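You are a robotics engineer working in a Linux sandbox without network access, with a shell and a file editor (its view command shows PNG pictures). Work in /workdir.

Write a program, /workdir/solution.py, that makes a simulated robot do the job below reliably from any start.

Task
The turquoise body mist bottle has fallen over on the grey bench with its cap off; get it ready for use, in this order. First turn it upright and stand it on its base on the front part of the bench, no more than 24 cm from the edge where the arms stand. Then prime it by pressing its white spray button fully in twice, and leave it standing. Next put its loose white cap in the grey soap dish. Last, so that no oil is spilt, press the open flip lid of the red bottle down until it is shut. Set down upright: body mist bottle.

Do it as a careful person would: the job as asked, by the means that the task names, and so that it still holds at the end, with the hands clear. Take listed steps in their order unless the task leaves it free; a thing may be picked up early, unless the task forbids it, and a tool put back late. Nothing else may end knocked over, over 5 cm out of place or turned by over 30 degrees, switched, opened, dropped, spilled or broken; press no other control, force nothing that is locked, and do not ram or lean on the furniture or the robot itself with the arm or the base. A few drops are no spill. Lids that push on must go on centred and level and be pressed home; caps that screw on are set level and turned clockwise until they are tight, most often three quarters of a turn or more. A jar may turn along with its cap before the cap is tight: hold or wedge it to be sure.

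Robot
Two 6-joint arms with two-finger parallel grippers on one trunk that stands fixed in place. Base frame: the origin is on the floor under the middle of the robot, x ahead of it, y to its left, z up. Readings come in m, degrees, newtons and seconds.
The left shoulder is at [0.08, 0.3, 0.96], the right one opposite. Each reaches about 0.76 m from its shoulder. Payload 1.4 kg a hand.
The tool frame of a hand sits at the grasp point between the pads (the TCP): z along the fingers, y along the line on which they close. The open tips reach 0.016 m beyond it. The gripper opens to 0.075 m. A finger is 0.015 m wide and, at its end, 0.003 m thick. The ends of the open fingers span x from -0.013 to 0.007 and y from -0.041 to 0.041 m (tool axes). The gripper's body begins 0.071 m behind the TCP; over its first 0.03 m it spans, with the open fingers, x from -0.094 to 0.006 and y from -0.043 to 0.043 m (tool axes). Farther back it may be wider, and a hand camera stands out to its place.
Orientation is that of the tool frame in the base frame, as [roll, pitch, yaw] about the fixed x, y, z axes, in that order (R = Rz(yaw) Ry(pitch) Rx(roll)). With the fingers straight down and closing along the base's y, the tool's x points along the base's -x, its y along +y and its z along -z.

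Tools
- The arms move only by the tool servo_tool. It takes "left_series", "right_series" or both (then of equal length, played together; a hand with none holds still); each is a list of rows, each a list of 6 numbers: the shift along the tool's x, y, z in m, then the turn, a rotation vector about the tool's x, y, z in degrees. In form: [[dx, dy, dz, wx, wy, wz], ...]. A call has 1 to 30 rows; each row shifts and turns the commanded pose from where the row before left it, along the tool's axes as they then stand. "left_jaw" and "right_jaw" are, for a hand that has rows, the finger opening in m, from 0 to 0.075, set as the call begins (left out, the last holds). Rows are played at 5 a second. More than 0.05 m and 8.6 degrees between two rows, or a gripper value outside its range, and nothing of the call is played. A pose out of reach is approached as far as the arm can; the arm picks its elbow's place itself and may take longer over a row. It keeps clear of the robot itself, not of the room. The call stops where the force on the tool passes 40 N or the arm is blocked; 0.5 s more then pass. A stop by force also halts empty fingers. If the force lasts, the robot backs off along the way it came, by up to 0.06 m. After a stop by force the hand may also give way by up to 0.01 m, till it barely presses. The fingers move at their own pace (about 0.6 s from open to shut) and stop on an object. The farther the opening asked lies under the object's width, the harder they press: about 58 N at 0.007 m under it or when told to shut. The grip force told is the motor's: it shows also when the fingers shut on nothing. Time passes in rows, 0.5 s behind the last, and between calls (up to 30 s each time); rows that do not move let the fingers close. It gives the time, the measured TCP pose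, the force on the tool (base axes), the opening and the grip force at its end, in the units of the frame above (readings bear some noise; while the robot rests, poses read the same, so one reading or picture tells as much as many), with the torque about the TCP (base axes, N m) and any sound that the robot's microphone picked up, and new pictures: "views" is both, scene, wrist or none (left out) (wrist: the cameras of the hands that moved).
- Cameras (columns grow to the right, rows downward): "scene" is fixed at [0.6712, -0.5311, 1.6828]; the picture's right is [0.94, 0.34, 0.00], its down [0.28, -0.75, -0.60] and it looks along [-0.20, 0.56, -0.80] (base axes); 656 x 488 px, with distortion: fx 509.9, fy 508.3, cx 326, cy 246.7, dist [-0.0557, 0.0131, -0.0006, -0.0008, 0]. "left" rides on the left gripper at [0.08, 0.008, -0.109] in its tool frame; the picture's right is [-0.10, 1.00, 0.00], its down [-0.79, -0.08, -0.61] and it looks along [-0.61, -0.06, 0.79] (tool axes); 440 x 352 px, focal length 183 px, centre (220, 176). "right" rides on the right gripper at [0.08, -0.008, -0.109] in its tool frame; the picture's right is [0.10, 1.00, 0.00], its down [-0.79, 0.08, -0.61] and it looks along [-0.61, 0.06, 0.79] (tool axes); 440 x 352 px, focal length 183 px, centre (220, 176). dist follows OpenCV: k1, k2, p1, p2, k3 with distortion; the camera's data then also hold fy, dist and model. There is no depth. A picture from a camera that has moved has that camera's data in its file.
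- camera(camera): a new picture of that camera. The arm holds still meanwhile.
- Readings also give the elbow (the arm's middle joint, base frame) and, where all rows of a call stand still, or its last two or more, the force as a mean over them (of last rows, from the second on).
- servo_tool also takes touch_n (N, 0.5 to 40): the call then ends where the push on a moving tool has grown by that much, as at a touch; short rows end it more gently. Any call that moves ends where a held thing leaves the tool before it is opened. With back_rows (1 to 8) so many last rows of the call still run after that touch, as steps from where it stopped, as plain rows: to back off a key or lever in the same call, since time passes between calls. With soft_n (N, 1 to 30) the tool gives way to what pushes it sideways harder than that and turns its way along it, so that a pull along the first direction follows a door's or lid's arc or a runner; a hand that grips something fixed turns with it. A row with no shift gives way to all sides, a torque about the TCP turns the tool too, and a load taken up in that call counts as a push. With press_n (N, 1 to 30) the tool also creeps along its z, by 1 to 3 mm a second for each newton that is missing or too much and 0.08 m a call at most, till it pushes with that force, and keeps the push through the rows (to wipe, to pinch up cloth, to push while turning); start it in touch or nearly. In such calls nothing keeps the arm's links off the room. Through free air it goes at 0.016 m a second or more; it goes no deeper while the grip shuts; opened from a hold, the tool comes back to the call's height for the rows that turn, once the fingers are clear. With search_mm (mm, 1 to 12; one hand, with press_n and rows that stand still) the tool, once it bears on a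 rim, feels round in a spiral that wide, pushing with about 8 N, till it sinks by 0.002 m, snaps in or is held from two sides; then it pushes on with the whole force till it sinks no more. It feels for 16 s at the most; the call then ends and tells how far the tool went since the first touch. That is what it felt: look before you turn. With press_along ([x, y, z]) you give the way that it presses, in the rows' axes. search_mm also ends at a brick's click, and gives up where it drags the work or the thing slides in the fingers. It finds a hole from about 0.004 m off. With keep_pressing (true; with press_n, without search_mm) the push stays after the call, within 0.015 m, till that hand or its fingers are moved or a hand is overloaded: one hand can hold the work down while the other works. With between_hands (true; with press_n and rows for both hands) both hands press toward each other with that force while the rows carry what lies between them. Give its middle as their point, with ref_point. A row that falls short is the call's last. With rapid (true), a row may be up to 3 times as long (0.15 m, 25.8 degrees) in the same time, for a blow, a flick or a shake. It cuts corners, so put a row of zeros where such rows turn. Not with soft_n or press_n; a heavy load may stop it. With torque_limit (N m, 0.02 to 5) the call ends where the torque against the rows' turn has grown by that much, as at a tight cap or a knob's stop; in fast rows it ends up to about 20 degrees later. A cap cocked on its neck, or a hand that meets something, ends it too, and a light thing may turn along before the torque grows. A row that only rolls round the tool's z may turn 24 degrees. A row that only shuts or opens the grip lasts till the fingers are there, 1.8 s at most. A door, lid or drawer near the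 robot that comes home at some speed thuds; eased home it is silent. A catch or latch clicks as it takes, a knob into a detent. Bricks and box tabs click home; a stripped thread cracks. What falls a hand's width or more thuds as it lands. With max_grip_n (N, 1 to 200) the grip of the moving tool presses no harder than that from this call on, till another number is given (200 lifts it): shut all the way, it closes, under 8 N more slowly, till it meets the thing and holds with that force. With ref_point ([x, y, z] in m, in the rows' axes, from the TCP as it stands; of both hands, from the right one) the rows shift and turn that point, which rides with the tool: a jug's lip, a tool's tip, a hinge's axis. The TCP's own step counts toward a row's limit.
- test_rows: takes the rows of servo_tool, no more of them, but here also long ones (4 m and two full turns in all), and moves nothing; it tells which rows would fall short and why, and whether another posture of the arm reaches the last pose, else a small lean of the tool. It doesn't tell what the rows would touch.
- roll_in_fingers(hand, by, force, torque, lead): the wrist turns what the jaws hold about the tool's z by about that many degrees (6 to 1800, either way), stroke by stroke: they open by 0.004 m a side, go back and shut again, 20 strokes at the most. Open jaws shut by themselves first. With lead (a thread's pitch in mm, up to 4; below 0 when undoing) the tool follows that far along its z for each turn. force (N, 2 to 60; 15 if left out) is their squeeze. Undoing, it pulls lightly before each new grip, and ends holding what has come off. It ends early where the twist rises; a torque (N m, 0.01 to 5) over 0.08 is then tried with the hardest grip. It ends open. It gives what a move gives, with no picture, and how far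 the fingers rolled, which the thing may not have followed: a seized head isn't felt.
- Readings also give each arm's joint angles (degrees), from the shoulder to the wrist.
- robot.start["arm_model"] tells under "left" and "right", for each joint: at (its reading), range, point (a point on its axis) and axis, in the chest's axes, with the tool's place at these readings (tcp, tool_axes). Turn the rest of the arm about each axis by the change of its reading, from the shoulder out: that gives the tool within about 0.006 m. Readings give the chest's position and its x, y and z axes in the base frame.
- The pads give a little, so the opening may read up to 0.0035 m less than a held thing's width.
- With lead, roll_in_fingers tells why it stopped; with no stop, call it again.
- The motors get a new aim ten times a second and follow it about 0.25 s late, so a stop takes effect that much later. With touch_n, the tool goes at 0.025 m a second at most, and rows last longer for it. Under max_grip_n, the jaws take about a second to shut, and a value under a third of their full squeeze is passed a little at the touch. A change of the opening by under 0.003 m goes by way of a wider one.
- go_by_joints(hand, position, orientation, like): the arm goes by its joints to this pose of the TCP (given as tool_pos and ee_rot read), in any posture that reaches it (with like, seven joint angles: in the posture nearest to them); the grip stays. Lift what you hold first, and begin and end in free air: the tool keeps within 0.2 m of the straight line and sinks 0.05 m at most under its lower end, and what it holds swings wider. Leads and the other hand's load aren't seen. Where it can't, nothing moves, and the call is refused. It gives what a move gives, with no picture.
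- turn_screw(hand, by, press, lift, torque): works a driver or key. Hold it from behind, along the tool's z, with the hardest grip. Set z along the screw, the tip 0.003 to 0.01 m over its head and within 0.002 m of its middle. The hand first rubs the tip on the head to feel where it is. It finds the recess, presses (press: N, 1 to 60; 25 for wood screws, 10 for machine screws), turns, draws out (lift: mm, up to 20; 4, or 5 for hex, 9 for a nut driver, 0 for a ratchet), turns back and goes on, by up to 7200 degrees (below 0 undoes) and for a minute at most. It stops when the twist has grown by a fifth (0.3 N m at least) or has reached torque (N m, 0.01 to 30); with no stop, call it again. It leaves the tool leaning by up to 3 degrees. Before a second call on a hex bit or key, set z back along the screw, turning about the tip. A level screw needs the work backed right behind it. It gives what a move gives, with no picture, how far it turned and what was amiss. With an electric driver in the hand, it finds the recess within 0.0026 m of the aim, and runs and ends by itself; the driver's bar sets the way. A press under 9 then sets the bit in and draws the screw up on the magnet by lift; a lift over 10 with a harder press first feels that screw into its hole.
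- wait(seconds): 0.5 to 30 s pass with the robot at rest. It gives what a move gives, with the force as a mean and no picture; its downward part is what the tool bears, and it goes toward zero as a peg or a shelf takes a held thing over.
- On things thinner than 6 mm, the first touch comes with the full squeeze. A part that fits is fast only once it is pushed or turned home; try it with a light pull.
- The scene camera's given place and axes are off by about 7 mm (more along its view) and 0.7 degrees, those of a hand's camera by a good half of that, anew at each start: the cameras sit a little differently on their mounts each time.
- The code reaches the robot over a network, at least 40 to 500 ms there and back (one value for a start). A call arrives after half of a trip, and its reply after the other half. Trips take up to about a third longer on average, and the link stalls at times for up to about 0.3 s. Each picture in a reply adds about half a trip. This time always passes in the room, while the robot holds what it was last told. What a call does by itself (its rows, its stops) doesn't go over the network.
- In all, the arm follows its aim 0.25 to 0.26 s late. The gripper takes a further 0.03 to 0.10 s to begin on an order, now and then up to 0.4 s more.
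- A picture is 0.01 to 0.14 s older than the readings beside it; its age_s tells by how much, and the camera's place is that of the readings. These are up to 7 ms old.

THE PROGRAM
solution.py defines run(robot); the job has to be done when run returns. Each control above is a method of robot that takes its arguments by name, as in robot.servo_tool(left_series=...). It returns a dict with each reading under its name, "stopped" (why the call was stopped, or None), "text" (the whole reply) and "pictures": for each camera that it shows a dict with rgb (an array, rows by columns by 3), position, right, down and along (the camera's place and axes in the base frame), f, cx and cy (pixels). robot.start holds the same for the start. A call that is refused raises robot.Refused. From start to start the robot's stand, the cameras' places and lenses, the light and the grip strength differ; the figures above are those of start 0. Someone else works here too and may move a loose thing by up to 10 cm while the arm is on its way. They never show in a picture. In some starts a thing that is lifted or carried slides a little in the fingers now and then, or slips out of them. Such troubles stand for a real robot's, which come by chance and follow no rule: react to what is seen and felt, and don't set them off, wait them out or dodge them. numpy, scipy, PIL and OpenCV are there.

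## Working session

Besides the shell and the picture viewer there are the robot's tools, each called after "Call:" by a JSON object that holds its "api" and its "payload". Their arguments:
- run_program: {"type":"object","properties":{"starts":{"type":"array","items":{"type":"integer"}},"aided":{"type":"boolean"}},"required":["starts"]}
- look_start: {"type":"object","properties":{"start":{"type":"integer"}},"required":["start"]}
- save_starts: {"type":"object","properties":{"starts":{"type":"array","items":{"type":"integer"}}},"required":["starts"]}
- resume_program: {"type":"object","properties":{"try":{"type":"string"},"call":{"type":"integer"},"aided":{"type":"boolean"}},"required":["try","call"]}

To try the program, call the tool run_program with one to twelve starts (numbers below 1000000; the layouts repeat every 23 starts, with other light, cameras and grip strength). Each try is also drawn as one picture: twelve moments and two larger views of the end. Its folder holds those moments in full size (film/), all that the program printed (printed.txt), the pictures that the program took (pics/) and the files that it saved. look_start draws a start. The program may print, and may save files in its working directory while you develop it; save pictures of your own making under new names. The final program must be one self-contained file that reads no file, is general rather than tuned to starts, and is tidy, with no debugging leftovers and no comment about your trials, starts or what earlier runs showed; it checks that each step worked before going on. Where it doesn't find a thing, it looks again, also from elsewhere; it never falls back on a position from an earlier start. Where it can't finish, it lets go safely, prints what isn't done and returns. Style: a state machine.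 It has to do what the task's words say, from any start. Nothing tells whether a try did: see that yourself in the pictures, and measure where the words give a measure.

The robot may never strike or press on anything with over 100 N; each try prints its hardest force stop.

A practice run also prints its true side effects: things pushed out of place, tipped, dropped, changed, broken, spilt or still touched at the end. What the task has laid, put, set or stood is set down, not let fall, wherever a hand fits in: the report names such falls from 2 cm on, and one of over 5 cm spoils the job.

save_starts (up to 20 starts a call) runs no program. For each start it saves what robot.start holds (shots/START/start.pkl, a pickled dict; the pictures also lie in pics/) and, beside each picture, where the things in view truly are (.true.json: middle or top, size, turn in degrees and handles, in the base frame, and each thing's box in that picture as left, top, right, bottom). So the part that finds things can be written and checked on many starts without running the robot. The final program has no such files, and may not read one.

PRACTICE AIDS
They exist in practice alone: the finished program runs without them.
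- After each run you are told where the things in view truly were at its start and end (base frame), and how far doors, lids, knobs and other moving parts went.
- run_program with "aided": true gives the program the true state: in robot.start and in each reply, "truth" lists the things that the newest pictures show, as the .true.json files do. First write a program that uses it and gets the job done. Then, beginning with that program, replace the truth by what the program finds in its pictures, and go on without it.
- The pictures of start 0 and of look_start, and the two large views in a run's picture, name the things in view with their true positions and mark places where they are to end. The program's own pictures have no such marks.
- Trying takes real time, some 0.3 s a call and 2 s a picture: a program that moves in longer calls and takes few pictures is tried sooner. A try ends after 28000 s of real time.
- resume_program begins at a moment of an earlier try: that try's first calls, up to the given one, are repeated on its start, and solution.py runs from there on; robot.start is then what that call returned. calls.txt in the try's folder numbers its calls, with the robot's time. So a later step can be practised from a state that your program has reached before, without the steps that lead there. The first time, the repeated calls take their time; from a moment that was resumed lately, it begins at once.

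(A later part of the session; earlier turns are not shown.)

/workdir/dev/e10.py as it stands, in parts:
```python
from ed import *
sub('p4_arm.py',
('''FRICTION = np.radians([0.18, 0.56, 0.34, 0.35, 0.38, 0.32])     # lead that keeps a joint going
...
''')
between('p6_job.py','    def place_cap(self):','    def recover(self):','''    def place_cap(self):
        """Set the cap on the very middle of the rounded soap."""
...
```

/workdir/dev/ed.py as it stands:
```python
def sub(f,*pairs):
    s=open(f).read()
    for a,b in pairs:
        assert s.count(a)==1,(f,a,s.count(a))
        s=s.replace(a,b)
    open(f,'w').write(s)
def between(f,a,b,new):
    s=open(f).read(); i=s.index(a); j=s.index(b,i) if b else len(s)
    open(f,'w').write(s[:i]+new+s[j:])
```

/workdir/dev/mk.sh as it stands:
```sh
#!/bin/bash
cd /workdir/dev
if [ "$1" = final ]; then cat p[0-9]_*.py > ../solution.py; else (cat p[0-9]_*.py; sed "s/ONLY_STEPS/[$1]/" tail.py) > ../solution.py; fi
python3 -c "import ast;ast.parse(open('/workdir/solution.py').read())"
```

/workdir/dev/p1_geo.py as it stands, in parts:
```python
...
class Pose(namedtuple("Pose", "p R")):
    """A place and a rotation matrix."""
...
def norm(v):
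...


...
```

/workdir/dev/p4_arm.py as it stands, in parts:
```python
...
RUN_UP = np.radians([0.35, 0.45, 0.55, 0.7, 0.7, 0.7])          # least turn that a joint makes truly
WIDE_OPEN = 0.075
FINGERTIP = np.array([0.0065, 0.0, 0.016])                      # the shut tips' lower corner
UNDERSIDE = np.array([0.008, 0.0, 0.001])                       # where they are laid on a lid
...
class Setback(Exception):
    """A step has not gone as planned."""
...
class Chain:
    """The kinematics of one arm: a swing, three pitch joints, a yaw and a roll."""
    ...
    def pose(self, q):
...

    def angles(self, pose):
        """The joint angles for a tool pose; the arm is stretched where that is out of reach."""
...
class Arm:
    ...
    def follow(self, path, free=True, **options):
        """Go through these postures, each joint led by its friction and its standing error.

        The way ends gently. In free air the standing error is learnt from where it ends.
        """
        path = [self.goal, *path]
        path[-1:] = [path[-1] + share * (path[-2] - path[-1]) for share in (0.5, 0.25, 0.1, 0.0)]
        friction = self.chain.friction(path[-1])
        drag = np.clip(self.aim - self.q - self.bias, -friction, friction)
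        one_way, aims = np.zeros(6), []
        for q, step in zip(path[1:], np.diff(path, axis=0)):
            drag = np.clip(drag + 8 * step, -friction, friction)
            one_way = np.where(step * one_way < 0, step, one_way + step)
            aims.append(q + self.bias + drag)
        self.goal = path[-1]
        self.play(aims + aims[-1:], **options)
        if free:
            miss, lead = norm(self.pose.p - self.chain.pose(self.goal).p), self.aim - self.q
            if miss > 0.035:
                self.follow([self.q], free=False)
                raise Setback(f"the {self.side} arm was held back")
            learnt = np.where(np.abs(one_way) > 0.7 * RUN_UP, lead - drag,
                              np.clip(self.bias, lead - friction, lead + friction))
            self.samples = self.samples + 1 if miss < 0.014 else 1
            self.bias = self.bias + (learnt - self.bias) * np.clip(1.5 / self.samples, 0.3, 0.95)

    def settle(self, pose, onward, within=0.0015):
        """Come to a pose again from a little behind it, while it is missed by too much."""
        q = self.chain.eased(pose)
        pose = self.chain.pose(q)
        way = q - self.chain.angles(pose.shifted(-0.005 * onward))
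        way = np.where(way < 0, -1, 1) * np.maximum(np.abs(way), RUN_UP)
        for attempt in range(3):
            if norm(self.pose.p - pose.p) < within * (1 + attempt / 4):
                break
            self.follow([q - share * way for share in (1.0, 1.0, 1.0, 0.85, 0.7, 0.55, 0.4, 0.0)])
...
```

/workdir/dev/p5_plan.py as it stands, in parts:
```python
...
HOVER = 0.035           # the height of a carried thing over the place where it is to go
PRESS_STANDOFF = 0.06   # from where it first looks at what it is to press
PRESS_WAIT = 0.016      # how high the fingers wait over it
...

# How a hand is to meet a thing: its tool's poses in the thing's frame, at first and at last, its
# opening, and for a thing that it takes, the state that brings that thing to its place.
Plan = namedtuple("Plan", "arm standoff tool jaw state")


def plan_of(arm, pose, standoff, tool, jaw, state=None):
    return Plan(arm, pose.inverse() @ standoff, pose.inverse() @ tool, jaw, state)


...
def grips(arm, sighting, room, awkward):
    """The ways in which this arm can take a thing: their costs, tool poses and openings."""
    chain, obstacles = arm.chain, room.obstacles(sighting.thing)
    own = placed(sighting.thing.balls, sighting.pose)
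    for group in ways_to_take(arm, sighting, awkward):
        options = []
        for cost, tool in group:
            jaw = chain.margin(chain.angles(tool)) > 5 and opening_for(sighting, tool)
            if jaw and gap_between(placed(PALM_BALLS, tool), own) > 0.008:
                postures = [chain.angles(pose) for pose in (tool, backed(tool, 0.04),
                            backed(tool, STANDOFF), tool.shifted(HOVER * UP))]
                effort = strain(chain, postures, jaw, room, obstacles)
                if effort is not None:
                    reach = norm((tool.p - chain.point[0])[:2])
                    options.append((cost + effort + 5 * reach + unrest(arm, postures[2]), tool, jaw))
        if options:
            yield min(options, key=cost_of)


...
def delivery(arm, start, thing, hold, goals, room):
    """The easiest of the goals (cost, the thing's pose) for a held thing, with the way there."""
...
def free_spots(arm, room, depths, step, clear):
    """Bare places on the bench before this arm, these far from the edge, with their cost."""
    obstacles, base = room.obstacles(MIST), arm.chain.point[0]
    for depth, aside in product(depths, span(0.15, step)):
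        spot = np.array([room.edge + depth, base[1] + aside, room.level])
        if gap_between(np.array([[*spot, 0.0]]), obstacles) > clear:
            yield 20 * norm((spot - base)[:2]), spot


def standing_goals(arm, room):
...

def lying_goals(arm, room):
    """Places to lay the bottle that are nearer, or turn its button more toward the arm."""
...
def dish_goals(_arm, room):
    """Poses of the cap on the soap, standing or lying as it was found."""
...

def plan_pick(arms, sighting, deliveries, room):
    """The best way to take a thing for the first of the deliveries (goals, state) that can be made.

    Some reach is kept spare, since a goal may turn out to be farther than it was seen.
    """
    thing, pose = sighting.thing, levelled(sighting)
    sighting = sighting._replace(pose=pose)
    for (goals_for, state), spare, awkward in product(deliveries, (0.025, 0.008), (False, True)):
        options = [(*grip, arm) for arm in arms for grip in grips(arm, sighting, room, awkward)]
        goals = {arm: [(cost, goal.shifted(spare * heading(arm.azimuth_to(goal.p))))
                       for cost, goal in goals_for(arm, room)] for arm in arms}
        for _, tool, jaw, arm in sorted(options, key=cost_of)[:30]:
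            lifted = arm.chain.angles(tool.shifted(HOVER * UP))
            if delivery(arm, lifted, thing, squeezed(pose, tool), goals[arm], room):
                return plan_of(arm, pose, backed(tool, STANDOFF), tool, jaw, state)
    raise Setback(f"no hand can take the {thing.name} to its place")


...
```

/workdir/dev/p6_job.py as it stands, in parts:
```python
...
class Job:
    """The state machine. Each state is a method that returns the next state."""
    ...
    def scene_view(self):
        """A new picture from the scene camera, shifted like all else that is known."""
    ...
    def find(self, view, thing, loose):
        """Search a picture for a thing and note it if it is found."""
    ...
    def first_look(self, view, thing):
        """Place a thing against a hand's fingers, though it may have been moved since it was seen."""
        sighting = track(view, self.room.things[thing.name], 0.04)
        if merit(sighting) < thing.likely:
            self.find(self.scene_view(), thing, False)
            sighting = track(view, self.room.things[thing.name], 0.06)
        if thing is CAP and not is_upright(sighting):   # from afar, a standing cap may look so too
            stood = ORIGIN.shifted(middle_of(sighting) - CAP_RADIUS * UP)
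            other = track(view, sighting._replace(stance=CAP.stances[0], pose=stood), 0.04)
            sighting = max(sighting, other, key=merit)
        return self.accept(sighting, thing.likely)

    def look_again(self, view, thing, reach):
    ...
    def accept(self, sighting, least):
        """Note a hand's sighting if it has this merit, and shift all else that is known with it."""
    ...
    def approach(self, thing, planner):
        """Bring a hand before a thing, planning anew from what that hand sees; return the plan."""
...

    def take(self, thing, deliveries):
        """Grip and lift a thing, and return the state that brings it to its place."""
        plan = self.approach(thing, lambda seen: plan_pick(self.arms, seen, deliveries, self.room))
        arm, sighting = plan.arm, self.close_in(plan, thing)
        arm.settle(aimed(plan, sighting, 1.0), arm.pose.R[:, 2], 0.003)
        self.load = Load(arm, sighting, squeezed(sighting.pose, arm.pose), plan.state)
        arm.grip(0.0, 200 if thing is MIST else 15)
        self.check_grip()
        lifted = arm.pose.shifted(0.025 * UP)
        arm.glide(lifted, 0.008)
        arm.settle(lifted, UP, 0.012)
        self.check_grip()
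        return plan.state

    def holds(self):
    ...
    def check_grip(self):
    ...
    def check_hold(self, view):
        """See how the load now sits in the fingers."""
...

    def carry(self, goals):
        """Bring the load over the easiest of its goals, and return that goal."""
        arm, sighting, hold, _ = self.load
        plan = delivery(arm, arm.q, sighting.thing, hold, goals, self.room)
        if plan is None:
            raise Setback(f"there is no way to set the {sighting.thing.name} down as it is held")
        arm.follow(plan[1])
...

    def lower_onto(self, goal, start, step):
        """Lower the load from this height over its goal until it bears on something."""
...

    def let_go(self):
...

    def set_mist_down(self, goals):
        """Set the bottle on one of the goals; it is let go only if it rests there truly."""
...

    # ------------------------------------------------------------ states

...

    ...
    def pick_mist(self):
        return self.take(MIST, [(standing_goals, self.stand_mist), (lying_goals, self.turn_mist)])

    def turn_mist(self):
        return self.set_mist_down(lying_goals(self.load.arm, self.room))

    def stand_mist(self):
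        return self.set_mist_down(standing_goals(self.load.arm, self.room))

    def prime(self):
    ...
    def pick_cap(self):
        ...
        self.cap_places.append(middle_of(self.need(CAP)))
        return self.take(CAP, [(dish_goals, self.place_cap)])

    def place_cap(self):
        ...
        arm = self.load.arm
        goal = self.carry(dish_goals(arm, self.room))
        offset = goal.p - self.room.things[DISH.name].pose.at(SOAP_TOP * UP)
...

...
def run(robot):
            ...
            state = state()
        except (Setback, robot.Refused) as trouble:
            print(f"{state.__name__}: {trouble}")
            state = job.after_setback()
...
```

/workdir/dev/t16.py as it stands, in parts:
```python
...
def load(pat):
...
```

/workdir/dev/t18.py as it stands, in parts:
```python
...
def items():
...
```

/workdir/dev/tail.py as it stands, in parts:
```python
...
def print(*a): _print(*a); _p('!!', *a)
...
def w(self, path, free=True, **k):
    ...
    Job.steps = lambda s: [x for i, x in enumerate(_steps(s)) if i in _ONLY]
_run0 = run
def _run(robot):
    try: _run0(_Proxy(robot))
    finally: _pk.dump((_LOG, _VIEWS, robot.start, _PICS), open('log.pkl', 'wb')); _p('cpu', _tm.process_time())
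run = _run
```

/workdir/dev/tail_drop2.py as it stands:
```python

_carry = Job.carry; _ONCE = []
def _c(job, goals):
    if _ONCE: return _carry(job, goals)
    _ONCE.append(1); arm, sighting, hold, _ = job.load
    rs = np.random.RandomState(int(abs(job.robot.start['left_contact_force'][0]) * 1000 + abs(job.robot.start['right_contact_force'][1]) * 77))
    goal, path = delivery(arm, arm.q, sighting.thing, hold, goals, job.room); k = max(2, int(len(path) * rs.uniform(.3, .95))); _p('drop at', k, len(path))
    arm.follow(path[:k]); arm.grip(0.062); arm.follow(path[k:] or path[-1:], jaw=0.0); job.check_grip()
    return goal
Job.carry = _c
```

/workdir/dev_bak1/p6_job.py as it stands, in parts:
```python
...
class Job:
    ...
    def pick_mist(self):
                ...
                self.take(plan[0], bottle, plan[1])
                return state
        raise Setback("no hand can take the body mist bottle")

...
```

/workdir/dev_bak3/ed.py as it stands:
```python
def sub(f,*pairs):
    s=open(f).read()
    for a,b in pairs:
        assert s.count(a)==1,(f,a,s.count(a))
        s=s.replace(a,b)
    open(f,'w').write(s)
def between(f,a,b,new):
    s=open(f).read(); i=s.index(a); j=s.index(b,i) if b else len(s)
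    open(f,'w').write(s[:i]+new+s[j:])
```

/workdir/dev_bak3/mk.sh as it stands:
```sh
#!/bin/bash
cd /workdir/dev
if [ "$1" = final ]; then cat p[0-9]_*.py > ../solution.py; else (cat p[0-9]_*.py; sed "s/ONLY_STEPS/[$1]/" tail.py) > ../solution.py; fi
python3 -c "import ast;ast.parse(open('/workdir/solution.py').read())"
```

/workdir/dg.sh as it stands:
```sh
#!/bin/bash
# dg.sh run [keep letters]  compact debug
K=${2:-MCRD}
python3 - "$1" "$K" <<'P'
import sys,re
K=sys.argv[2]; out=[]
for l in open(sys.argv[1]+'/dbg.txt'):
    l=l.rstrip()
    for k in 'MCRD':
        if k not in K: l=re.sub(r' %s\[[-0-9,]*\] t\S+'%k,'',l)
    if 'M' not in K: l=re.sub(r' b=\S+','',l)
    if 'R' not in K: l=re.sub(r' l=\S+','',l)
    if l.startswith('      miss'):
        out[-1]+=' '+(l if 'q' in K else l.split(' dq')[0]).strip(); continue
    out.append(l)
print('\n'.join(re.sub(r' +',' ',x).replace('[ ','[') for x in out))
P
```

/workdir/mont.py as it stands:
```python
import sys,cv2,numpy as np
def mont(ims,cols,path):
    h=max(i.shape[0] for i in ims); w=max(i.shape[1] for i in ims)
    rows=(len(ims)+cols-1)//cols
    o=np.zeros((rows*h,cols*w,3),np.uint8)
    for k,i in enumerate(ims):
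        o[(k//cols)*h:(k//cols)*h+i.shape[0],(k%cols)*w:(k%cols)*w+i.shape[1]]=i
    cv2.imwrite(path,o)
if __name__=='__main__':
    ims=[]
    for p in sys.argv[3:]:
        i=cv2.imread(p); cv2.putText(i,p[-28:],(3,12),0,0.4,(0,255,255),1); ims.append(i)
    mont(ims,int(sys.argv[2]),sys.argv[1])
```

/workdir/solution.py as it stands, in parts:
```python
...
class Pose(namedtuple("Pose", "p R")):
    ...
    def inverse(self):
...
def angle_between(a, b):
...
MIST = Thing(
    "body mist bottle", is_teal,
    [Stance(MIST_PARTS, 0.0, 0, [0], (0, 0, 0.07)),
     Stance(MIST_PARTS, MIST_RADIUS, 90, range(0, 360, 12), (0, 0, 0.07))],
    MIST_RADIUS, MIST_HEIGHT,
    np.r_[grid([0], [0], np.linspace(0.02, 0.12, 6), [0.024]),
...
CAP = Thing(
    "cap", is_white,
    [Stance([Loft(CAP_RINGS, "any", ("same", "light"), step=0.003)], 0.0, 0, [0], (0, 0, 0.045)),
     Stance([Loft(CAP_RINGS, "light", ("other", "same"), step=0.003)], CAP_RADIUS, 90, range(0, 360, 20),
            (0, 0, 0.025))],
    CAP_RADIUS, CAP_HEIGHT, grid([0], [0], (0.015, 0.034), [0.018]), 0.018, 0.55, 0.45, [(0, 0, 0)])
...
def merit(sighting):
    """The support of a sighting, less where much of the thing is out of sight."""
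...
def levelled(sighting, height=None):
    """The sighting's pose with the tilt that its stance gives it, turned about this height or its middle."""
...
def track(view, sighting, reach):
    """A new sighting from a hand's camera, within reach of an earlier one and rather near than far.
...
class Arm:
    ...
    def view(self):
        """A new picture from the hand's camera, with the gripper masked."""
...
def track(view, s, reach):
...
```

View /workdir/runs/029_start43/film.png

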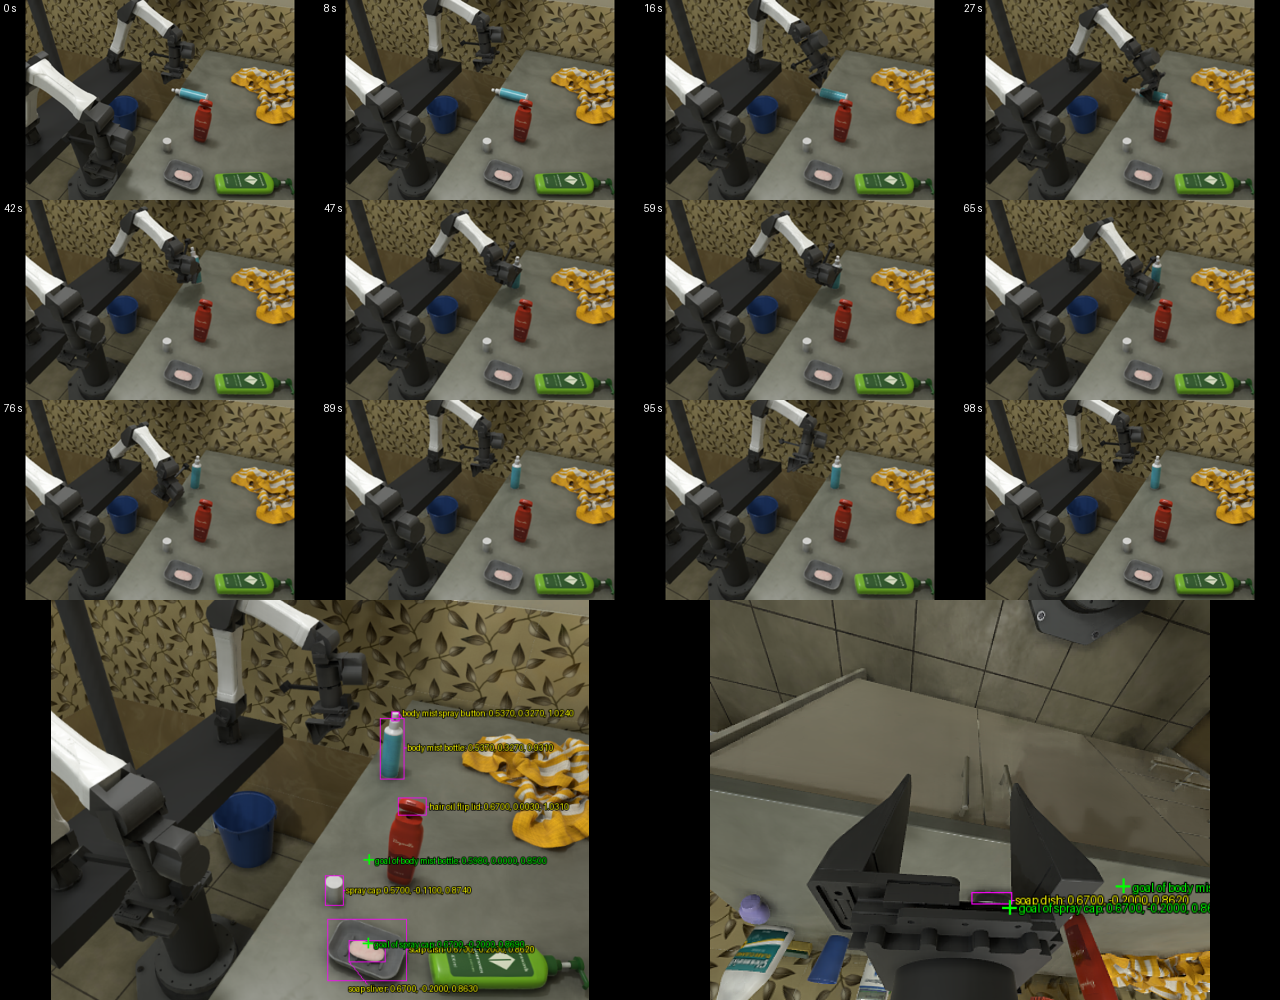

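```bash
cd /workdir/dev; cat > t29.py <<'E'
from dv import *
import re,collections
D=collections.defaultdict(list); B=[]
for d in sorted(sum([glob.glob('../runs/%s_*'%a) for a in sys.argv[1:]],[])):
    L,V,st,_=pickle.load(open(d+'/log.pkl','rb')); C={s:Chain(st,s) for s in ('left','right')}; R={l[0]:l for l in L}; n=None
    for l in open(d+'/dbg.txt'):
        m=re.match(r' *(\d+) t\d+ ',l)
        if m: n=int(m.group(1))
        if l.startswith('      miss'):
            b=np.radians([float(x) for x in l.split('bias')[1].strip()[1:-1].split()]); _,w,_,k,r,_=R[n]; s='left' if 'left_series' in k else 'right'
            q=C[s].angles(Pose(np.array(r[s+'_tool_pos']),Rotation.from_euler('xyz',r[s+'_ee_rot'],degrees=True).as_matrix()))
            off=1000*(C[s].pose(q+b).p-C[s].pose(q).p); mz=float(l.split('miss')[1].split(']')[0].strip()[1:].split()[2])
            key='mistload' if 'set_mist' in w and 'let_go' not in w or w.endswith('pick_mist/take/glide') or w.endswith('pick_mist/take/settle') else 'free'
            D[key].append((off[2],np.hypot(*off[:2]),d[8:],n,w)); B.append(np.degrees(b))
            if w.endswith('lower_onto/glide'): D['miss '+w.split('/')[0]].append((mz,0,d[8:],n,w))
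for k,a in D.items():
    z=np.array([x[0] for x in a]); print(k,len(a),np.percentile(z,[0,1,10,50,90,99,100]).round(1),'xy max %.1f'%max(x[1] for x in a)); print('   ',[(round(x[0],1),)+x[2:] for x in sorted(a)[:2]])
print(np.percentile(B,[0,.5,99.5,100],axis=0).round(2))
E
python3 t29.py 022 023 028
```

```text
free 794 [-3.4 -2.5 -0.4  1.2  3.5  6.1  8.9] xy max 3.1
    [(np.float64(-3.4), '022_start10', 84, 'shut_lid/glide'), (np.float64(-3.1), '022_start10', 89, 'shut_lid/trace')]
mistload 133 [ 8.8  9.   9.5 10.8 12.1 14.7 16.8] xy max 7.3
    [(np.float64(8.8), '022_start9', 16, 'stand_mist/set_mist_down/carry'), (np.float64(8.9), '022_start8', 16, 'stand_mist/set_mist_down/carry')]
miss stand_mist 12 [-5.1 -4.9 -3.4 -1.8  0.5  2.5  2.7] xy max 0.0
    [(-5.1, '023_start19', 25, 'stand_mist/set_mist_down/lower_onto/glide'), (-3.5, '023_start14', 18, 'stand_mist/set_mist_down/lower_onto/glide')]
miss place_cap 12 [-4.8 -4.4 -1.   2.8  5.5  7.4  7.6] xy max 0.0
    [(-4.8, '023_start8', 69, 'place_cap/lower_onto/glide'), (-1.2, '022_start13', 68, 'place_cap/lower_onto/glide')]
miss _place 4 [-0.7 -0.7 -0.5  0.6  1.4  1.4  1.4] xy max 0.0
    [(-0.7, '028_start64', 41, '_place/place_cap/lower_onto/glide'), (0.0, '028_start6', 44, '_place/place_cap/lower_onto/glide')]
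[[-0.28 -1.35 -1.43 -1.49 -1.9  -0.5 ]
 [-0.24 -1.11 -0.87 -1.13 -1.9  -0.29]
 [ 0.22  0.62  1.41  0.58  1.29  0.29]
 [ 0.45  0.73  2.03  0.75  1.29  0.4 ]]
```

```bash
cd /workdir/dev; python3 - <<'E'
from ed import *
sub('p4_arm.py',
('''        if free:
            miss, lead = norm(self.pose.p - self.chain.pose(self.goal).p), self.aim - self.q
            if miss > 0.035:
                self.follow([self.q], free=False)
                raise Setback(f"the {self.side} arm was held back")
            learnt = np.where(np.abs(one_way) > 0.7 * RUN_UP, lead - drag,
                              np.clip(self.bias, lead - friction, lead + friction))
            self.samples = self.samples + 1 if miss < 0.014 else 1
            self.bias = self.bias + (learnt - self.bias) * np.clip(1.5 / self.samples, 0.3, 0.95)
''','''        if free:
            lead = self.aim - self.q
            self.learn(np.where(np.abs(one_way) > 0.7 * RUN_UP, lead - drag,
                                np.clip(self.bias, lead - friction, lead + friction)))

    def learn(self, shown):
        """Learn from the standing error that a move has shown.

        A free arm sags. Where it stays well above its aim, it bears on something and shows nothing.
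        """
        miss = norm(self.pose.p - self.chain.pose(self.goal).p)
        if miss > 0.035:
            self.follow([self.q], free=False)
            raise Setback(f"the {self.side} arm was held back")
        self.samples = self.samples + 1 if miss < 0.014 else 1
        bias = self.bias + (shown - self.bias) * np.clip(1.5 / self.samples, 0.3, 0.95)
        if self.chain.pose(self.q + bias).p[2] > self.chain.pose(self.q).p[2] - 0.006:
            self.bias = np.clip(bias, -MOST_BIAS, MOST_BIAS)
'''),
('''WIDE_OPEN = 0.075
''','''MOST_BIAS = np.radians(2.2)                                     # of a joint's standing error
WIDE_OPEN = 0.075
'''))
E
cd ..; ./dg.sh runs/029_start42 M | grep -v "search \(cap\|red\|soap\)" | cut -c1-170 | sed -n '13,70p'
```

```text
drop at 21 36
 15 t42 stand_mist/set_mist_down/_c l n26 [580. 239.5 959.3] g44.0 | M[576,229,957] t39 b=-0.0 miss [1.3 3.3 -3.5]
 16 t44 stand_mist/set_mist_down/_c/grip l n6 [579.8 238.2 962.3] g62.0 | M[649,139,872] t90 b=-0.0
 17 t49 stand_mist/set_mist_down/_c l n19 [585.7 273.7 977.4] g0.0 | M[650,139,872] t90 b=-0.0 miss [3.2 0.9 7.4]
!! stand_mist: the body mist bottle is not between the fingers
 18 t51 recover l n5 [585.7 273.7 977.3] g0.0 | M[650,139,872] t90 b=-0.0
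 19 t54 recover/draw_back l n12 [571.8 302.1 1027.9] g0.0 | M[650,139,872] t90 b=-0.0 miss [-0.8 -1.1 3.6]
 20 t60 review/park/travel l n27 [341.1 330. 929.6] g0.0 | M[650,139,872] t90 b=-0.0 miss [1.2 -0.7 -0.4]
 search body mist bottle st1 sup0.68 seen1.00 p[691. 191. 870.] tilt89.4 az-125 err[-5.6 -14.5 -0.7]
 22 t73 pick_mist/take/approach/travel l n30 [574.1 71.1 934.7] g63.5 | M[650,139,872] t90 b=-0.0
 23 t74 pick_mist/take/approach/travel l n4 [578.9 71.9 931.7] g63.5 | M[650,139,872] t90 b=-0.0 miss [-0.7 1.4 1.2]
 track body mist bottle st1 sup0.73 seen1.00 p[698. 196. 882.] tilt89.5 az-125 err[1.4 -9.1 10.8]
 25 t82 pick_mist/take/close_in/glide l n8 [604.2 95.7 937.7] g63.5 | M[650,139,872] t90 b=-0.0 miss [0.5 -1. 1.3]
 26 t84 pick_mist/take/close_in/glide l n10 [629.2 116.5 915.3] g63.5 | M[650,139,872] t90 b=-0.0 miss [0.4 -0.5 3.4]
 track body mist bottle st1 sup0.71 seen1.00 p[698. 200. 884.] tilt90.4 az-125 err[2.3 -6.1 11.9]
 28 t88 pick_mist/take/close_in/glide l n10 [655. 138.3 890.3] g63.5 | M[650,139,872] t90 b=-0.0 miss [0.6 -1. 1.7]
 29 t90 pick_mist/take/grip l n6 [656.1 139.1 889.7] g43.7 | M[653,136,872] t90 b=-0.0
 30 t92 pick_mist/take/glide l n8 [651.7 139.4 903.8] g43.7 | M[648,137,885] t89 b=-0.0 miss [-4.4 0.3 -10.9]
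!! stand_mist: there is no way to set the body mist bottle down as it is held
 31 t95 recover l n5 [651.8 139.4 903.8] g43.7 | M[648,137,885] t89 b=-0.0
 32 t97 recover/draw_back l n7 [650.1 138.1 922.3] g43.5 | M[646,138,900] t90 b=-0.0 miss [-1. 0.3 -1.3]
!! stand_mist: there is no way to set the body mist bottle down as it is held
 33 t100 recover l n5 [650. 138.1 922.3] g43.5 | M[646,138,900] t90 b=-0.0
 34 t102 recover/draw_back l n7 [649.1 137.9 941.2] g43.5 | M[646,137,918] t90 b=-0.0 miss [-0.6 -0.4 -0.9]
!! stand_mist: there is no way to set the body mist bottle down as it is held
 35 t105 recover l n5 [649.1 137.9 941.3] g43.5 | M[646,137,918] t90 b=-0.0
 36 t108 put_back l n9 [653.5 135.2 923. ] g43.5 | M[650,136,900] t91 b=-0.0 miss [0.3 -2. -1.7]
 37 t110 put_back/lower/glide l n5 [653.2 134.7 906. ] g43.5 | M[650,135,884] t91 b=-0.0 miss [-0.3 -0.5 -12. ]
 38 t111 put_back/lower/glide l n5 [653.7 134.6 910.4] g43.5 | M[651,134,888] t91 b=-0.0 miss [0.1 -1.1 -2.6]
 39 t113 put_back/lower/glide l n5 [653.9 134.4 909. ] g43.5 | M[651,134,887] t91 b=-0.0 miss [0.2 -1.3 1. ]
 40 t115 put_back/lower/glide l n5 [652.9 134.8 899.7] g43.5 | M[651,134,877] t91 b=-0.0 miss [-0.7 -0.8 -3.3]
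 41 t116 put_back/lower/glide l n5 [652.7 134.6 895.9] g43.5 | M[651,134,873] t91 b=-0.0 miss [-0.8 -0.6 -2.1]
 42 t118 put_back/lower/glide l n5 [655.1 133.8 895.3] g43.5 | M[653,133,873] t91 b=-0.0 miss [1.5 -1.6 2.3]
 43 t120 put_back/lower/glide l n5 [656.2 134.5 894.1] g43.5 | M[655,133,873] t91 b=-0.0 miss [2.3 -2.1 6.1]
 44 t121 put_back/lower/glide l n5 [658. 133.7 894.2] g43.5 | M[657,132,873] t91 b=-0.0 miss [4.1 -2.7 11.2]
 45 t124 put_back/let_go/grip l n6 [657.4 134.3 889.4] g57.5 | M[657,132,872] t90 b=-0.0
 46 t127 put_back/let_go/draw_back l n14 [623.6 102.7 944.4] g57.5 | M[657,132,872] t90 b=-0.0 miss [4.7 -1.7 9.7]
 47 t133 review/park/travel l n25 [342.1 332.3 932.5] g57.5 | M[657,132,872] t90 b=-0.0 miss [2.1 2. 2.5]
 search body mist bottle st1 sup0.73 seen1.00 p[698. 184. 869.] tilt89.2 az-126 err[-6.1 -13.5 -1.4]
 49 t145 pick_mist/take/approach/travel l n25 [589.5 89.3 932. ] g62.5 | M[657,132,872] t90 b=-0.0 miss [1.2 -2.1 2.5]
 track body mist bottle st1 sup0.59 seen1.00 p[704. 191. 887.] tilt89.7 az-126 err[0.4 -7. 14.9]
 51 t152 pick_mist/take/close_in/glide l n6 [601.7 103.5 943.4] g62.5 | M[657,132,872] t90 b=-0.0 miss [-0.5 0. 2.9]
 52 t154 pick_mist/take/close_in/glide l n10 [631.6 118.8 916.3] g62.5 | M[657,132,872] t90 b=-0.0 miss [0.6 0.9 0.3]
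 track body mist bottle st1 sup0.66 seen1.00 p[705. 193. 887.] tilt90.2 az-125 err[0.7 -4.7 14.2]
 54 t158 pick_mist/take/close_in/glide l n10 [660.7 135.2 891.7] g62.5 | M[657,132,872] t90 b=-0.0 miss [0.5 0.6 0.8]
 55 t160 pick_mist/take/grip l n6 [661.1 135. 892.1] g43.7 | M[660,134,872] t90 b=-0.0
 56 t162 pick_mist/take/glide l n8 [656.3 137. 908.4] g43.7 | M[655,136,887] t89 b=-0.0 miss [-4.8 2.1 -8.7]
 57 t170 stand_mist/set_mist_down/_c/carry l n30 [585.7 338.4 969.2] g43.7 | M[591,325,963] t5 b=-0.0
 58 t171 stand_mist/set_mist_down/_c/carry l n5 [585.3 338.6 964.5] g43.7 | M[591,325,959] t5 b=-0.0 miss [2.5 3.4 -10.2]
 held body mist bottle st1 sup0.64 seen0.84 p[588. 337. 884.] tilt3.3 az-79 err[-1.9 7.1 6.1]
 slid [-4.4 -0.6 4. ] swung 1.6
 60 t174 stand_mist/set_mist_down/lower_onto/glide l n6 [583.4 337.2 968.8] g43.7 | M[589,323,964] t4 b=-0.0 miss [1.5 0.7 1.3]
 61 t176 stand_mist/set_mist_down/lower_onto/lower/glide l n5 [583.8 334.9 962.5] g43.7 | M[590,324,958] t3 b=-0.0 miss [0.3 -0.5 -1.3]
 62 t177 stand_mist/set_mist_down/lower_onto/lower/glide l n5 [584.1 335.8 960.4] g43.7 | M[590,324,956] t3 b=-0.0 miss [0.6 -0.4 1.6]
 63 t179 stand_mist/set_mist_down/lower_onto/lower/glide l n5 [584.2 336. 953.2] g43.7 | M[590,324,949] t3 b=-0.0 miss [0.8 -0.4 -0.6]
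 64 t181 stand_mist/set_mist_down/lower_onto/lower/glide l n5 [584. 336.2 949.7] g43.7 | M[590,324,946] t3 b=-0.0 miss [0.6 -0.4 0.9]
 65 t182 stand_mist/set_mist_down/lower_onto/lower/glide l n5 [583.6 337.4 942.7] g43.7 | M[590,324,939] t4 b=-0.0 miss [0.3 -0.4 -1.1]
 66 t184 stand_mist/set_mist_down/lower_onto/lower/glide l n5 [583.5 337.5 939. ] g43.7 | M[590,324,935] t4 b=-0.0 miss [0.2 -0.5 0.2]
```

```bash
cd /workdir/dev; python3 - <<'E'
from ed import *
sub('p5_plan.py',
('''# How a hand is to meet a thing: its tool's poses in the thing's frame, at first and at last, its
# opening, and for a thing that it takes, the state that brings that thing to its place.
Plan = namedtuple("Plan", "arm standoff tool jaw state")


def plan_of(arm, pose, standoff, tool, jaw, state=None):
    return Plan(arm, pose.inverse() @ standoff, pose.inverse() @ tool, jaw, state)
''','''# How a hand is to meet a thing: its tool's poses in the thing's frame, at first and at last, and
# its opening.
Plan = namedtuple("Plan", "arm standoff tool jaw")


def plan_of(arm, pose, standoff, tool, jaw):
    return Plan(arm, pose.inverse() @ standoff, pose.inverse() @ tool, jaw)
'''),
('''def plan_pick(arms, sighting, deliveries, room):
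    """The best way to take a thing for the first of the deliveries (goals, state) that can be made.
''','''def plan_pick(arms, sighting, choices, room):
    """The best way to take a thing to the first of these kinds of goals that can be reached.
'''),
('for (goals_for, state), spare, awkward in product(deliveries, ','for goals_for, spare, awkward in product(choices, '),
('tool, jaw, state)\n    raise','tool, jaw)\n    raise'))
sub('p6_job.py',
('''        sighting = track(view, self.room.things[thing.name], 0.04)
        if merit(sighting) < thing.likely:
            self.find(self.scene_view(), thing, False)
            sighting = track(view, self.room.things[thing.name], 0.06)
''','''        sighting, least = track(view, self.room.things[thing.name], 0.04), thing.likely
        if merit(sighting) < least:
            if self.find(self.scene_view(), thing, False):
                least -= 0.08
            sighting = track(view, self.room.things[thing.name], 0.06)
'''),
('return self.accept(sighting, thing.likely)\n','return self.accept(sighting, least)\n'),
('''    def take(self, thing, deliveries):
        """Grip and lift a thing, and return the state that brings it to its place."""
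        plan = self.approach(thing, lambda seen: plan_pick(self.arms, seen, deliveries, self.room))''',
'''    def take(self, thing, choices, state):
        """Grip and lift a thing for one of these kinds of goals; return the state that follows."""
        plan = self.approach(thing, lambda seen: plan_pick(self.arms, seen, choices, self.room))'''),
('arm.pose), plan.state)','arm.pose), state)'),
('        return plan.state\n','        return state\n'),
('''        return self.take(MIST, [(standing_goals, self.stand_mist), (lying_goals, self.turn_mist)])

    def turn_mist(self):
        return self.set_mist_down(lying_goals(self.load.arm, self.room))

    def stand_mist(self):
        return self.set_mist_down(standing_goals(self.load.arm, self.room))
''','''        return self.take(MIST, (standing_goals, lying_goals), self.place_mist)

    def place_mist(self):
        """Stand the bottle up or, where this hold does not allow it, lay it where a better one will."""
        arm, taken = self.load.arm, self.load.sighting
        # The bottle rested level: the lean that it was seen with is the error of the hand's readings.
        skew = taken.pose.R @ levelled(taken).R.T
        goal = self.carry([(cost, Pose(pose.p, skew @ pose.R)) for cost, pose in goals(arm, self.room)]
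                          for goals in (standing_goals, lying_goals))
        self.check_hold(arm.view())
        self.lower_onto(goal, 0.022, 0.005)
        self.check_hold(arm.view())
        if angle_between((arm.pose @ self.load.hold).R[:, 2], goal.R[:, 2]) > 8:
            raise Setback("the body mist bottle has swung in the fingers")
        self.let_go()
        return self.review
'''),
('self.take(CAP, [(dish_goals, self.place_cap)])','self.take(CAP, [dish_goals], self.place_cap)'),
('self.carry(dish_goals(arm, self.room))','self.carry([dish_goals(arm, self.room)])'))
between('p6_job.py','    def carry(self, goals):','    def lower_onto(',
'''    def carry(self, choices):
        """Bring the load over a goal of the first list that has one in reach; return that goal."""
        arm, sighting, hold, _ = self.load
        for goals in choices:
            plan = delivery(arm, arm.q, sighting.thing, hold, goals, self.room)
            if plan:
                arm.follow(plan[1])
                self.check_grip()
                return plan[0]
        raise Setback(f"there is no way to set the {sighting.thing.name} down as it is held")

''')
between('p6_job.py','    def set_mist_down(','    # ------------------------------------------------------------ states','')
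sub('tail_drop2.py',('delivery(arm, arm.q, sighting.thing, hold, goals, job.room)','delivery(arm, arm.q, sighting.thing, hold, next(goals), job.room)'))
E
./mk.sh final; awk 'length>100' ../solution.py | wc -l; awk 'length>105 {print FNR": "length}' ../solution.py | tr '\n' ' '; python3 -m pyflakes ../solution.py 2>&1 | head
```

```text
36
140: 106 593: 109 619: 109 670: 106 996: 106 
python3.13: No module named pyflakes
```

```bash
cd /workdir/dev; python3 - <<'E'
from ed import *
sub('p6_job.py',('''        except (Setback, robot.Refused) as trouble:
''','''        except Exception as trouble:    # whatever it is, a held thing must still be set down
'''))
sub('tail.py',('''_run0 = run
''','''_run0 = run
_as = Job.after_setback
def _as2(s):
    import sys, traceback
    if not isinstance(sys.exc_info()[1], Setback): _print(traceback.format_exc())
    return _as(s)
Job.after_setback = _as2
'''))
E
sed -i 's/set_mist/place_mist/g' t29.py; ./mk.sh 0; cat tail_drop2.py >> ../solution.py
```

```text
(no output)
```

Call:
{"api": "run_program", "payload": {"starts": [42,43,45,48,49,50], "aided": true}}

```text
start 42: the program ran to its end; ended at 126 s after 45 calls; force stops 0; side effects: none; picture: runs/030_start42/film.png
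truly, at the start (base frame, m): body mist bottle middle [0.599, 0.23, 0.872], turned -90.0 degrees; bench front top [0.648, 0.0, 0.85], turned -180.0 degrees; body mist spray button middle [0.506, 0.23, 0.872], slid to -0.0 (shut 0.0, open 0.005); spray cap middle [0.62, -0.11, 0.874], turned -180.0 degrees; soap dish middle [0.72, -0.2, 0.862], turned -180.0 degrees; hair oil flip lid middle [0.72, 0.003, 1.031], turned to 60.0 degrees (shut 0.0, open 150.0); soap sliver middle [0.72, -0.2, 0.863], turned -174.0 degrees; hair oil bottle middle [0.72, -0.01, 0.932], turned 0.0 degrees
truly, at the end (base frame, m): body mist bottle middle [0.589, 0.298, 0.931], turned -74.0 degrees; bench front top [0.648, 0.0, 0.85], turned -180.0 degrees; body mist spray button middle [0.589, 0.298, 1.024], slid to -0.0 (shut 0.0, open 0.005); spray cap middle [0.62, -0.11, 0.874], turned -180.0 degrees; soap dish middle [0.72, -0.2, 0.862], turned -180.0 degrees; hair oil flip lid middle [0.72, 0.003, 1.031], turned to 60.0 degrees (shut 0.0, open 150.0); soap sliver middle [0.72, -0.2, 0.863], turned -174.0 degrees
truly, parts that move: body mist spray button slides from 0 (shut) to 5 (open) mm: -0 at the start, -0 to -0 on the way, -0 at the end; hair oil flip lid turns from 0 (shut) to 150 (open) degrees: 60 at the start, 60 to 60 on the way, 60 at the end; top bench drawer slides from 0 (shut) to 475 (open) mm: -0 at the start, -0 to -0 on the way, -0 at the end; second bench drawer slides from 0 (shut) to 475 (open) mm: 0 at the start, 0 to 0 on the way, 0 at the end; left bench cupboard door turns from 0 (shut) to 108 (open) degrees: 0 at the start, 0 to 0 on the way, 0 at the end
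place_mist: the body mist bottle is not between the fingers
The job is done.

start 43: the program ran to its end; ended at 128 s after 44 calls; force stops 0; side effects: none; picture: runs/030_start43/film.png
truly, at the start (base frame, m): body mist bottle middle [0.549, 0.23, 0.872], turned -90.0 degrees; bench front top [0.598, 0.0, 0.85], turned -180.0 degrees; body mist spray button middle [0.456, 0.23, 0.872], slid to -0.0 (shut 0.0, open 0.005); spray cap middle [0.57, -0.11, 0.874], turned -180.0 degrees; soap dish middle [0.67, -0.2, 0.862], turned -180.0 degrees; hair oil flip lid middle [0.67, 0.003, 1.031], turned to 60.0 degrees (shut 0.0, open 150.0); soap sliver middle [0.67, -0.2, 0.863], turned -174.0 degrees; hair oil bottle middle [0.67, -0.01, 0.932], turned 0.0 degrees; top bench drawer middle [0.727, 0.502, 0.729], slid to -0.0 (shut 0.0, open 0.475)
truly, at the end (base frame, m): body mist bottle middle [0.527, 0.27, 0.931], turned 11.0 degrees; bench front top [0.598, 0.0, 0.85], turned -180.0 degrees; body mist spray button middle [0.527, 0.27, 1.024], slid to -0.0 (shut 0.0, open 0.005); spray cap middle [0.57, -0.11, 0.874], turned -180.0 degrees; soap dish middle [0.67, -0.2, 0.862], turned -180.0 degrees; hair oil flip lid middle [0.67, 0.003, 1.031], turned to 60.0 degrees (shut 0.0, open 150.0); soap sliver middle [0.67, -0.2, 0.863], turned -174.0 degrees
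truly, parts that move: body mist spray button slides from 0 (shut) to 5 (open) mm: -0 at the start, -0 to -0 on the way, -0 at the end; hair oil flip lid turns from 0 (shut) to 150 (open) degrees: 60 at the start, 60 to 60 on the way, 60 at the end; top bench drawer slides from 0 (shut) to 475 (open) mm: -0 at the start, -0 to -0 on the way, -0 at the end; second bench drawer slides from 0 (shut) to 475 (open) mm: 0 at the start, 0 to 0 on the way, 0 at the end
place_mist: the body mist bottle is not between the fingers
The job is done.

start 45: the program ran to its end; ended at 86 s after 32 calls; force stops 0; side effects: none; picture: runs/030_start45/film.png
truly, at the start (base frame, m): body mist bottle middle [0.549, 0.23, 0.872], turned -90.0 degrees; bench front top [0.598, 0.0, 0.85], turned -180.0 degrees; body mist spray button middle [0.456, 0.23, 0.872], slid to -0.0 (shut 0.0, open 0.005); spray cap middle [0.57, -0.11, 0.874], turned -180.0 degrees; soap dish middle [0.67, -0.2, 0.862], turned -180.0 degrees; hair oil flip lid middle [0.67, 0.003, 1.031], turned to 60.0 degrees (shut 0.0, open 150.0); soap sliver middle [0.67, -0.2, 0.863], turned -174.0 degrees; hair oil bottle middle [0.67, -0.01, 0.932], turned 0.0 degrees; top bench drawer middle [0.727, 0.502, 0.729], slid to -0.0 (shut 0.0, open 0.475)
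truly, at the end (base frame, m): body mist bottle middle [0.544, 0.258, 0.931], turned -8.0 degrees; bench front top [0.598, 0.0, 0.85], turned -180.0 degrees; body mist spray button middle [0.544, 0.258, 1.024], slid to -0.0 (shut 0.0, open 0.005); spray cap middle [0.57, -0.11, 0.874], turned -180.0 degrees; soap dish middle [0.67, -0.2, 0.862], turned -180.0 degrees; hair oil flip lid middle [0.67, 0.003, 1.031], turned to 60.0 degrees (shut 0.0, open 150.0); soap sliver middle [0.67, -0.2, 0.863], turned -174.0 degrees
truly, parts that move: body mist spray button slides from 0 (shut) to 5 (open) mm: -0 at the start, -0 to -0 on the way, -0 at the end; hair oil flip lid turns from 0 (shut) to 150 (open) degrees: 60 at the start, 60 to 60 on the way, 60 at the end; top bench drawer slides from 0 (shut) to 475 (open) mm: -0 at the start, -0 to -0 on the way, -0 at the end; second bench drawer slides from 0 (shut) to 475 (open) mm: 0 at the start, 0 to 0 on the way, 0 at the end
The job is done.

start 48: the program ran to its end; ended at 133 s after 47 calls; force stops 0; side effects: none; picture: runs/030_start48/film.png
truly, at the start (base frame, m): body mist bottle middle [0.549, 0.23, 0.872], turned -90.0 degrees; bench front top [0.598, 0.0, 0.85], turned -180.0 degrees; body mist spray button middle [0.456, 0.23, 0.872], slid to -0.0 (shut 0.0, open 0.005); spray cap middle [0.57, -0.11, 0.874], turned -180.0 degrees; soap dish middle [0.67, -0.2, 0.862], turned -180.0 degrees; hair oil flip lid middle [0.67, 0.003, 1.031], turned to 60.0 degrees (shut 0.0, open 150.0); soap sliver middle [0.67, -0.2, 0.863], turned -174.0 degrees; hair oil bottle middle [0.67, -0.01, 0.932], turned 0.0 degrees; top bench drawer middle [0.727, 0.502, 0.729], slid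 to -0.0 (shut 0.0, open 0.475)
truly, at the end (base frame, m): body mist bottle middle [0.528, 0.329, 0.931], turned 34.0 degrees; bench front top [0.598, 0.0, 0.85], turned -180.0 degrees; body mist spray button middle [0.528, 0.329, 1.024], slid to -0.0 (shut 0.0, open 0.005); spray cap middle [0.57, -0.11, 0.874], turned -180.0 degrees; soap dish middle [0.67, -0.2, 0.862], turned -180.0 degrees; hair oil flip lid middle [0.67, 0.003, 1.031], turned to 60.0 degrees (shut 0.0, open 150.0); soap sliver middle [0.67, -0.2, 0.863], turned -174.0 degrees
truly, parts that move: body mist spray button slides from 0 (shut) to 5 (open) mm: -0 at the start, -0 to -0 on the way, -0 at the end; hair oil flip lid turns from 0 (shut) to 150 (open) degrees: 60 at the start, 60 to 60 on the way, 60 at the end; top bench drawer slides from 0 (shut) to 475 (open) mm: -0 at the start, -0 to -0 on the way, -0 at the end; second bench drawer slides from 0 (shut) to 475 (open) mm: 0 at the start, 0 to 0 on the way, 0 at the end
place_mist: the body mist bottle is not between the fingers
The job is done.

start 49: the program ran to its end; ended at 156 s after 61 calls; force stops 0; side effects: none; picture: runs/030_start49/film.png
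truly, at the start (base frame, m): body mist bottle middle [0.549, 0.18, 0.872], turned -90.0 degrees; bench front top [0.598, -0.05, 0.85], turned -180.0 degrees; body mist spray button middle [0.456, 0.18, 0.872], slid to -0.0 (shut 0.0, open 0.005); spray cap middle [0.57, -0.16, 0.874], turned -180.0 degrees; soap dish middle [0.67, -0.25, 0.862], turned -180.0 degrees; hair oil flip lid middle [0.67, -0.047, 1.031], turned to 60.0 degrees (shut 0.0, open 150.0); soap sliver middle [0.67, -0.25, 0.863], turned -174.0 degrees; hair oil bottle middle [0.67, -0.06, 0.932], turned 0.0 degrees; top bench drawer middle [0.727, 0.452, 0.729], slid to -0.0 (shut 0.0, open 0.475)
truly, at the end (base frame, m): body mist bottle middle [0.542, 0.263, 0.931], turned 139.0 degrees; bench front top [0.598, -0.05, 0.85], turned -180.0 degrees; body mist spray button middle [0.542, 0.263, 1.024], slid to -0.0 (shut 0.0, open 0.005); spray cap middle [0.57, -0.16, 0.874], turned -180.0 degrees; soap dish middle [0.67, -0.25, 0.862], turned -180.0 degrees; hair oil flip lid middle [0.67, -0.047, 1.031], turned to 60.0 degrees (shut 0.0, open 150.0); soap sliver middle [0.67, -0.25, 0.863], turned -174.0 degrees; hair oil bottle middle [0.67, -0.06, 0.932], turned 0.0 degrees
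truly, parts that move: body mist spray button slides from 0 (shut) to 5 (open) mm: -0 at the start, -0 to -0 on the way, -0 at the end; hair oil flip lid turns from 0 (shut) to 150 (open) degrees: 60 at the start, 60 to 60 on the way, 60 at the end; top bench drawer slides from 0 (shut) to 475 (open) mm: -0 at the start, -0 to -0 on the way, -0 at the end; second bench drawer slides from 0 (shut) to 475 (open) mm: 0 at the start, 0 to 0 on the way, 0 at the end; left bench cupboard door turns from 0 (shut) to 108 (open) degrees: 0 at the start, 0 to 0 on the way, 0 at the end
place_mist: the body mist bottle is not between the fingers
place_mist: the left arm was stopped: stopped in row 8 (left hand): the held thing left the tool; the commanded pose is now the measured one
The job is done.

start 50: the program ran to its end; ended at 83 s after 32 calls; force stops 0; side effects: none; picture: runs/030_start50/film.png
truly, at the start (base frame, m): body mist bottle middle [0.599, 0.23, 0.872], turned -90.0 degrees; bench front top [0.648, 0.0, 0.85], turned -180.0 degrees; body mist spray button middle [0.506, 0.23, 0.872], slid to -0.0 (shut 0.0, open 0.005); spray cap middle [0.62, -0.11, 0.874], turned -180.0 degrees; soap dish middle [0.72, -0.2, 0.862], turned -180.0 degrees; hair oil flip lid middle [0.72, 0.003, 1.031], turned to 60.0 degrees (shut 0.0, open 150.0); soap sliver middle [0.72, -0.2, 0.863], turned -174.0 degrees; hair oil bottle middle [0.72, -0.01, 0.932], turned 0.0 degrees
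truly, at the end (base frame, m): body mist bottle middle [0.584, 0.338, 0.931], turned 18.0 degrees; bench front top [0.648, 0.0, 0.85], turned -180.0 degrees; body mist spray button middle [0.584, 0.338, 1.024], slid to -0.0 (shut 0.0, open 0.005); spray cap middle [0.62, -0.11, 0.874], turned -180.0 degrees; soap dish middle [0.72, -0.2, 0.862], turned -180.0 degrees; hair oil flip lid middle [0.72, 0.003, 1.031], turned to 60.0 degrees (shut 0.0, open 150.0); soap sliver middle [0.72, -0.2, 0.863], turned -174.0 degrees
truly, parts that move: body mist spray button slides from 0 (shut) to 5 (open) mm: -0 at the start, -0 to -0 on the way, -0 at the end; hair oil flip lid turns from 0 (shut) to 150 (open) degrees: 60 at the start, 60 to 60 on the way, 60 at the end; top bench drawer slides from 0 (shut) to 475 (open) mm: -0 at the start, -0 to -0 on the way, -0 at the end; second bench drawer slides from 0 (shut) to 475 (open) mm: 0 at the start, 0 to 0 on the way, 0 at the end
The job is done.
```

```bash
cd /workdir/dev; python3 - <<'E'
from ed import *
sub('p5_plan.py',
('''            yield 20 * norm((spot - base)[:2]), spot
''','''            yield 20 * max(norm((spot - base)[:2]), EASY_REACH) - 3 * depth, spot
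'''),
('''PRESS_STANDOFF = 0.06 ''','''EASY_REACH = 0.48       # from its shoulder, within which an arm presses stiffly
PRESS_STANDOFF = 0.06 '''))
E
./mk.sh
```

```text
(no output)
```

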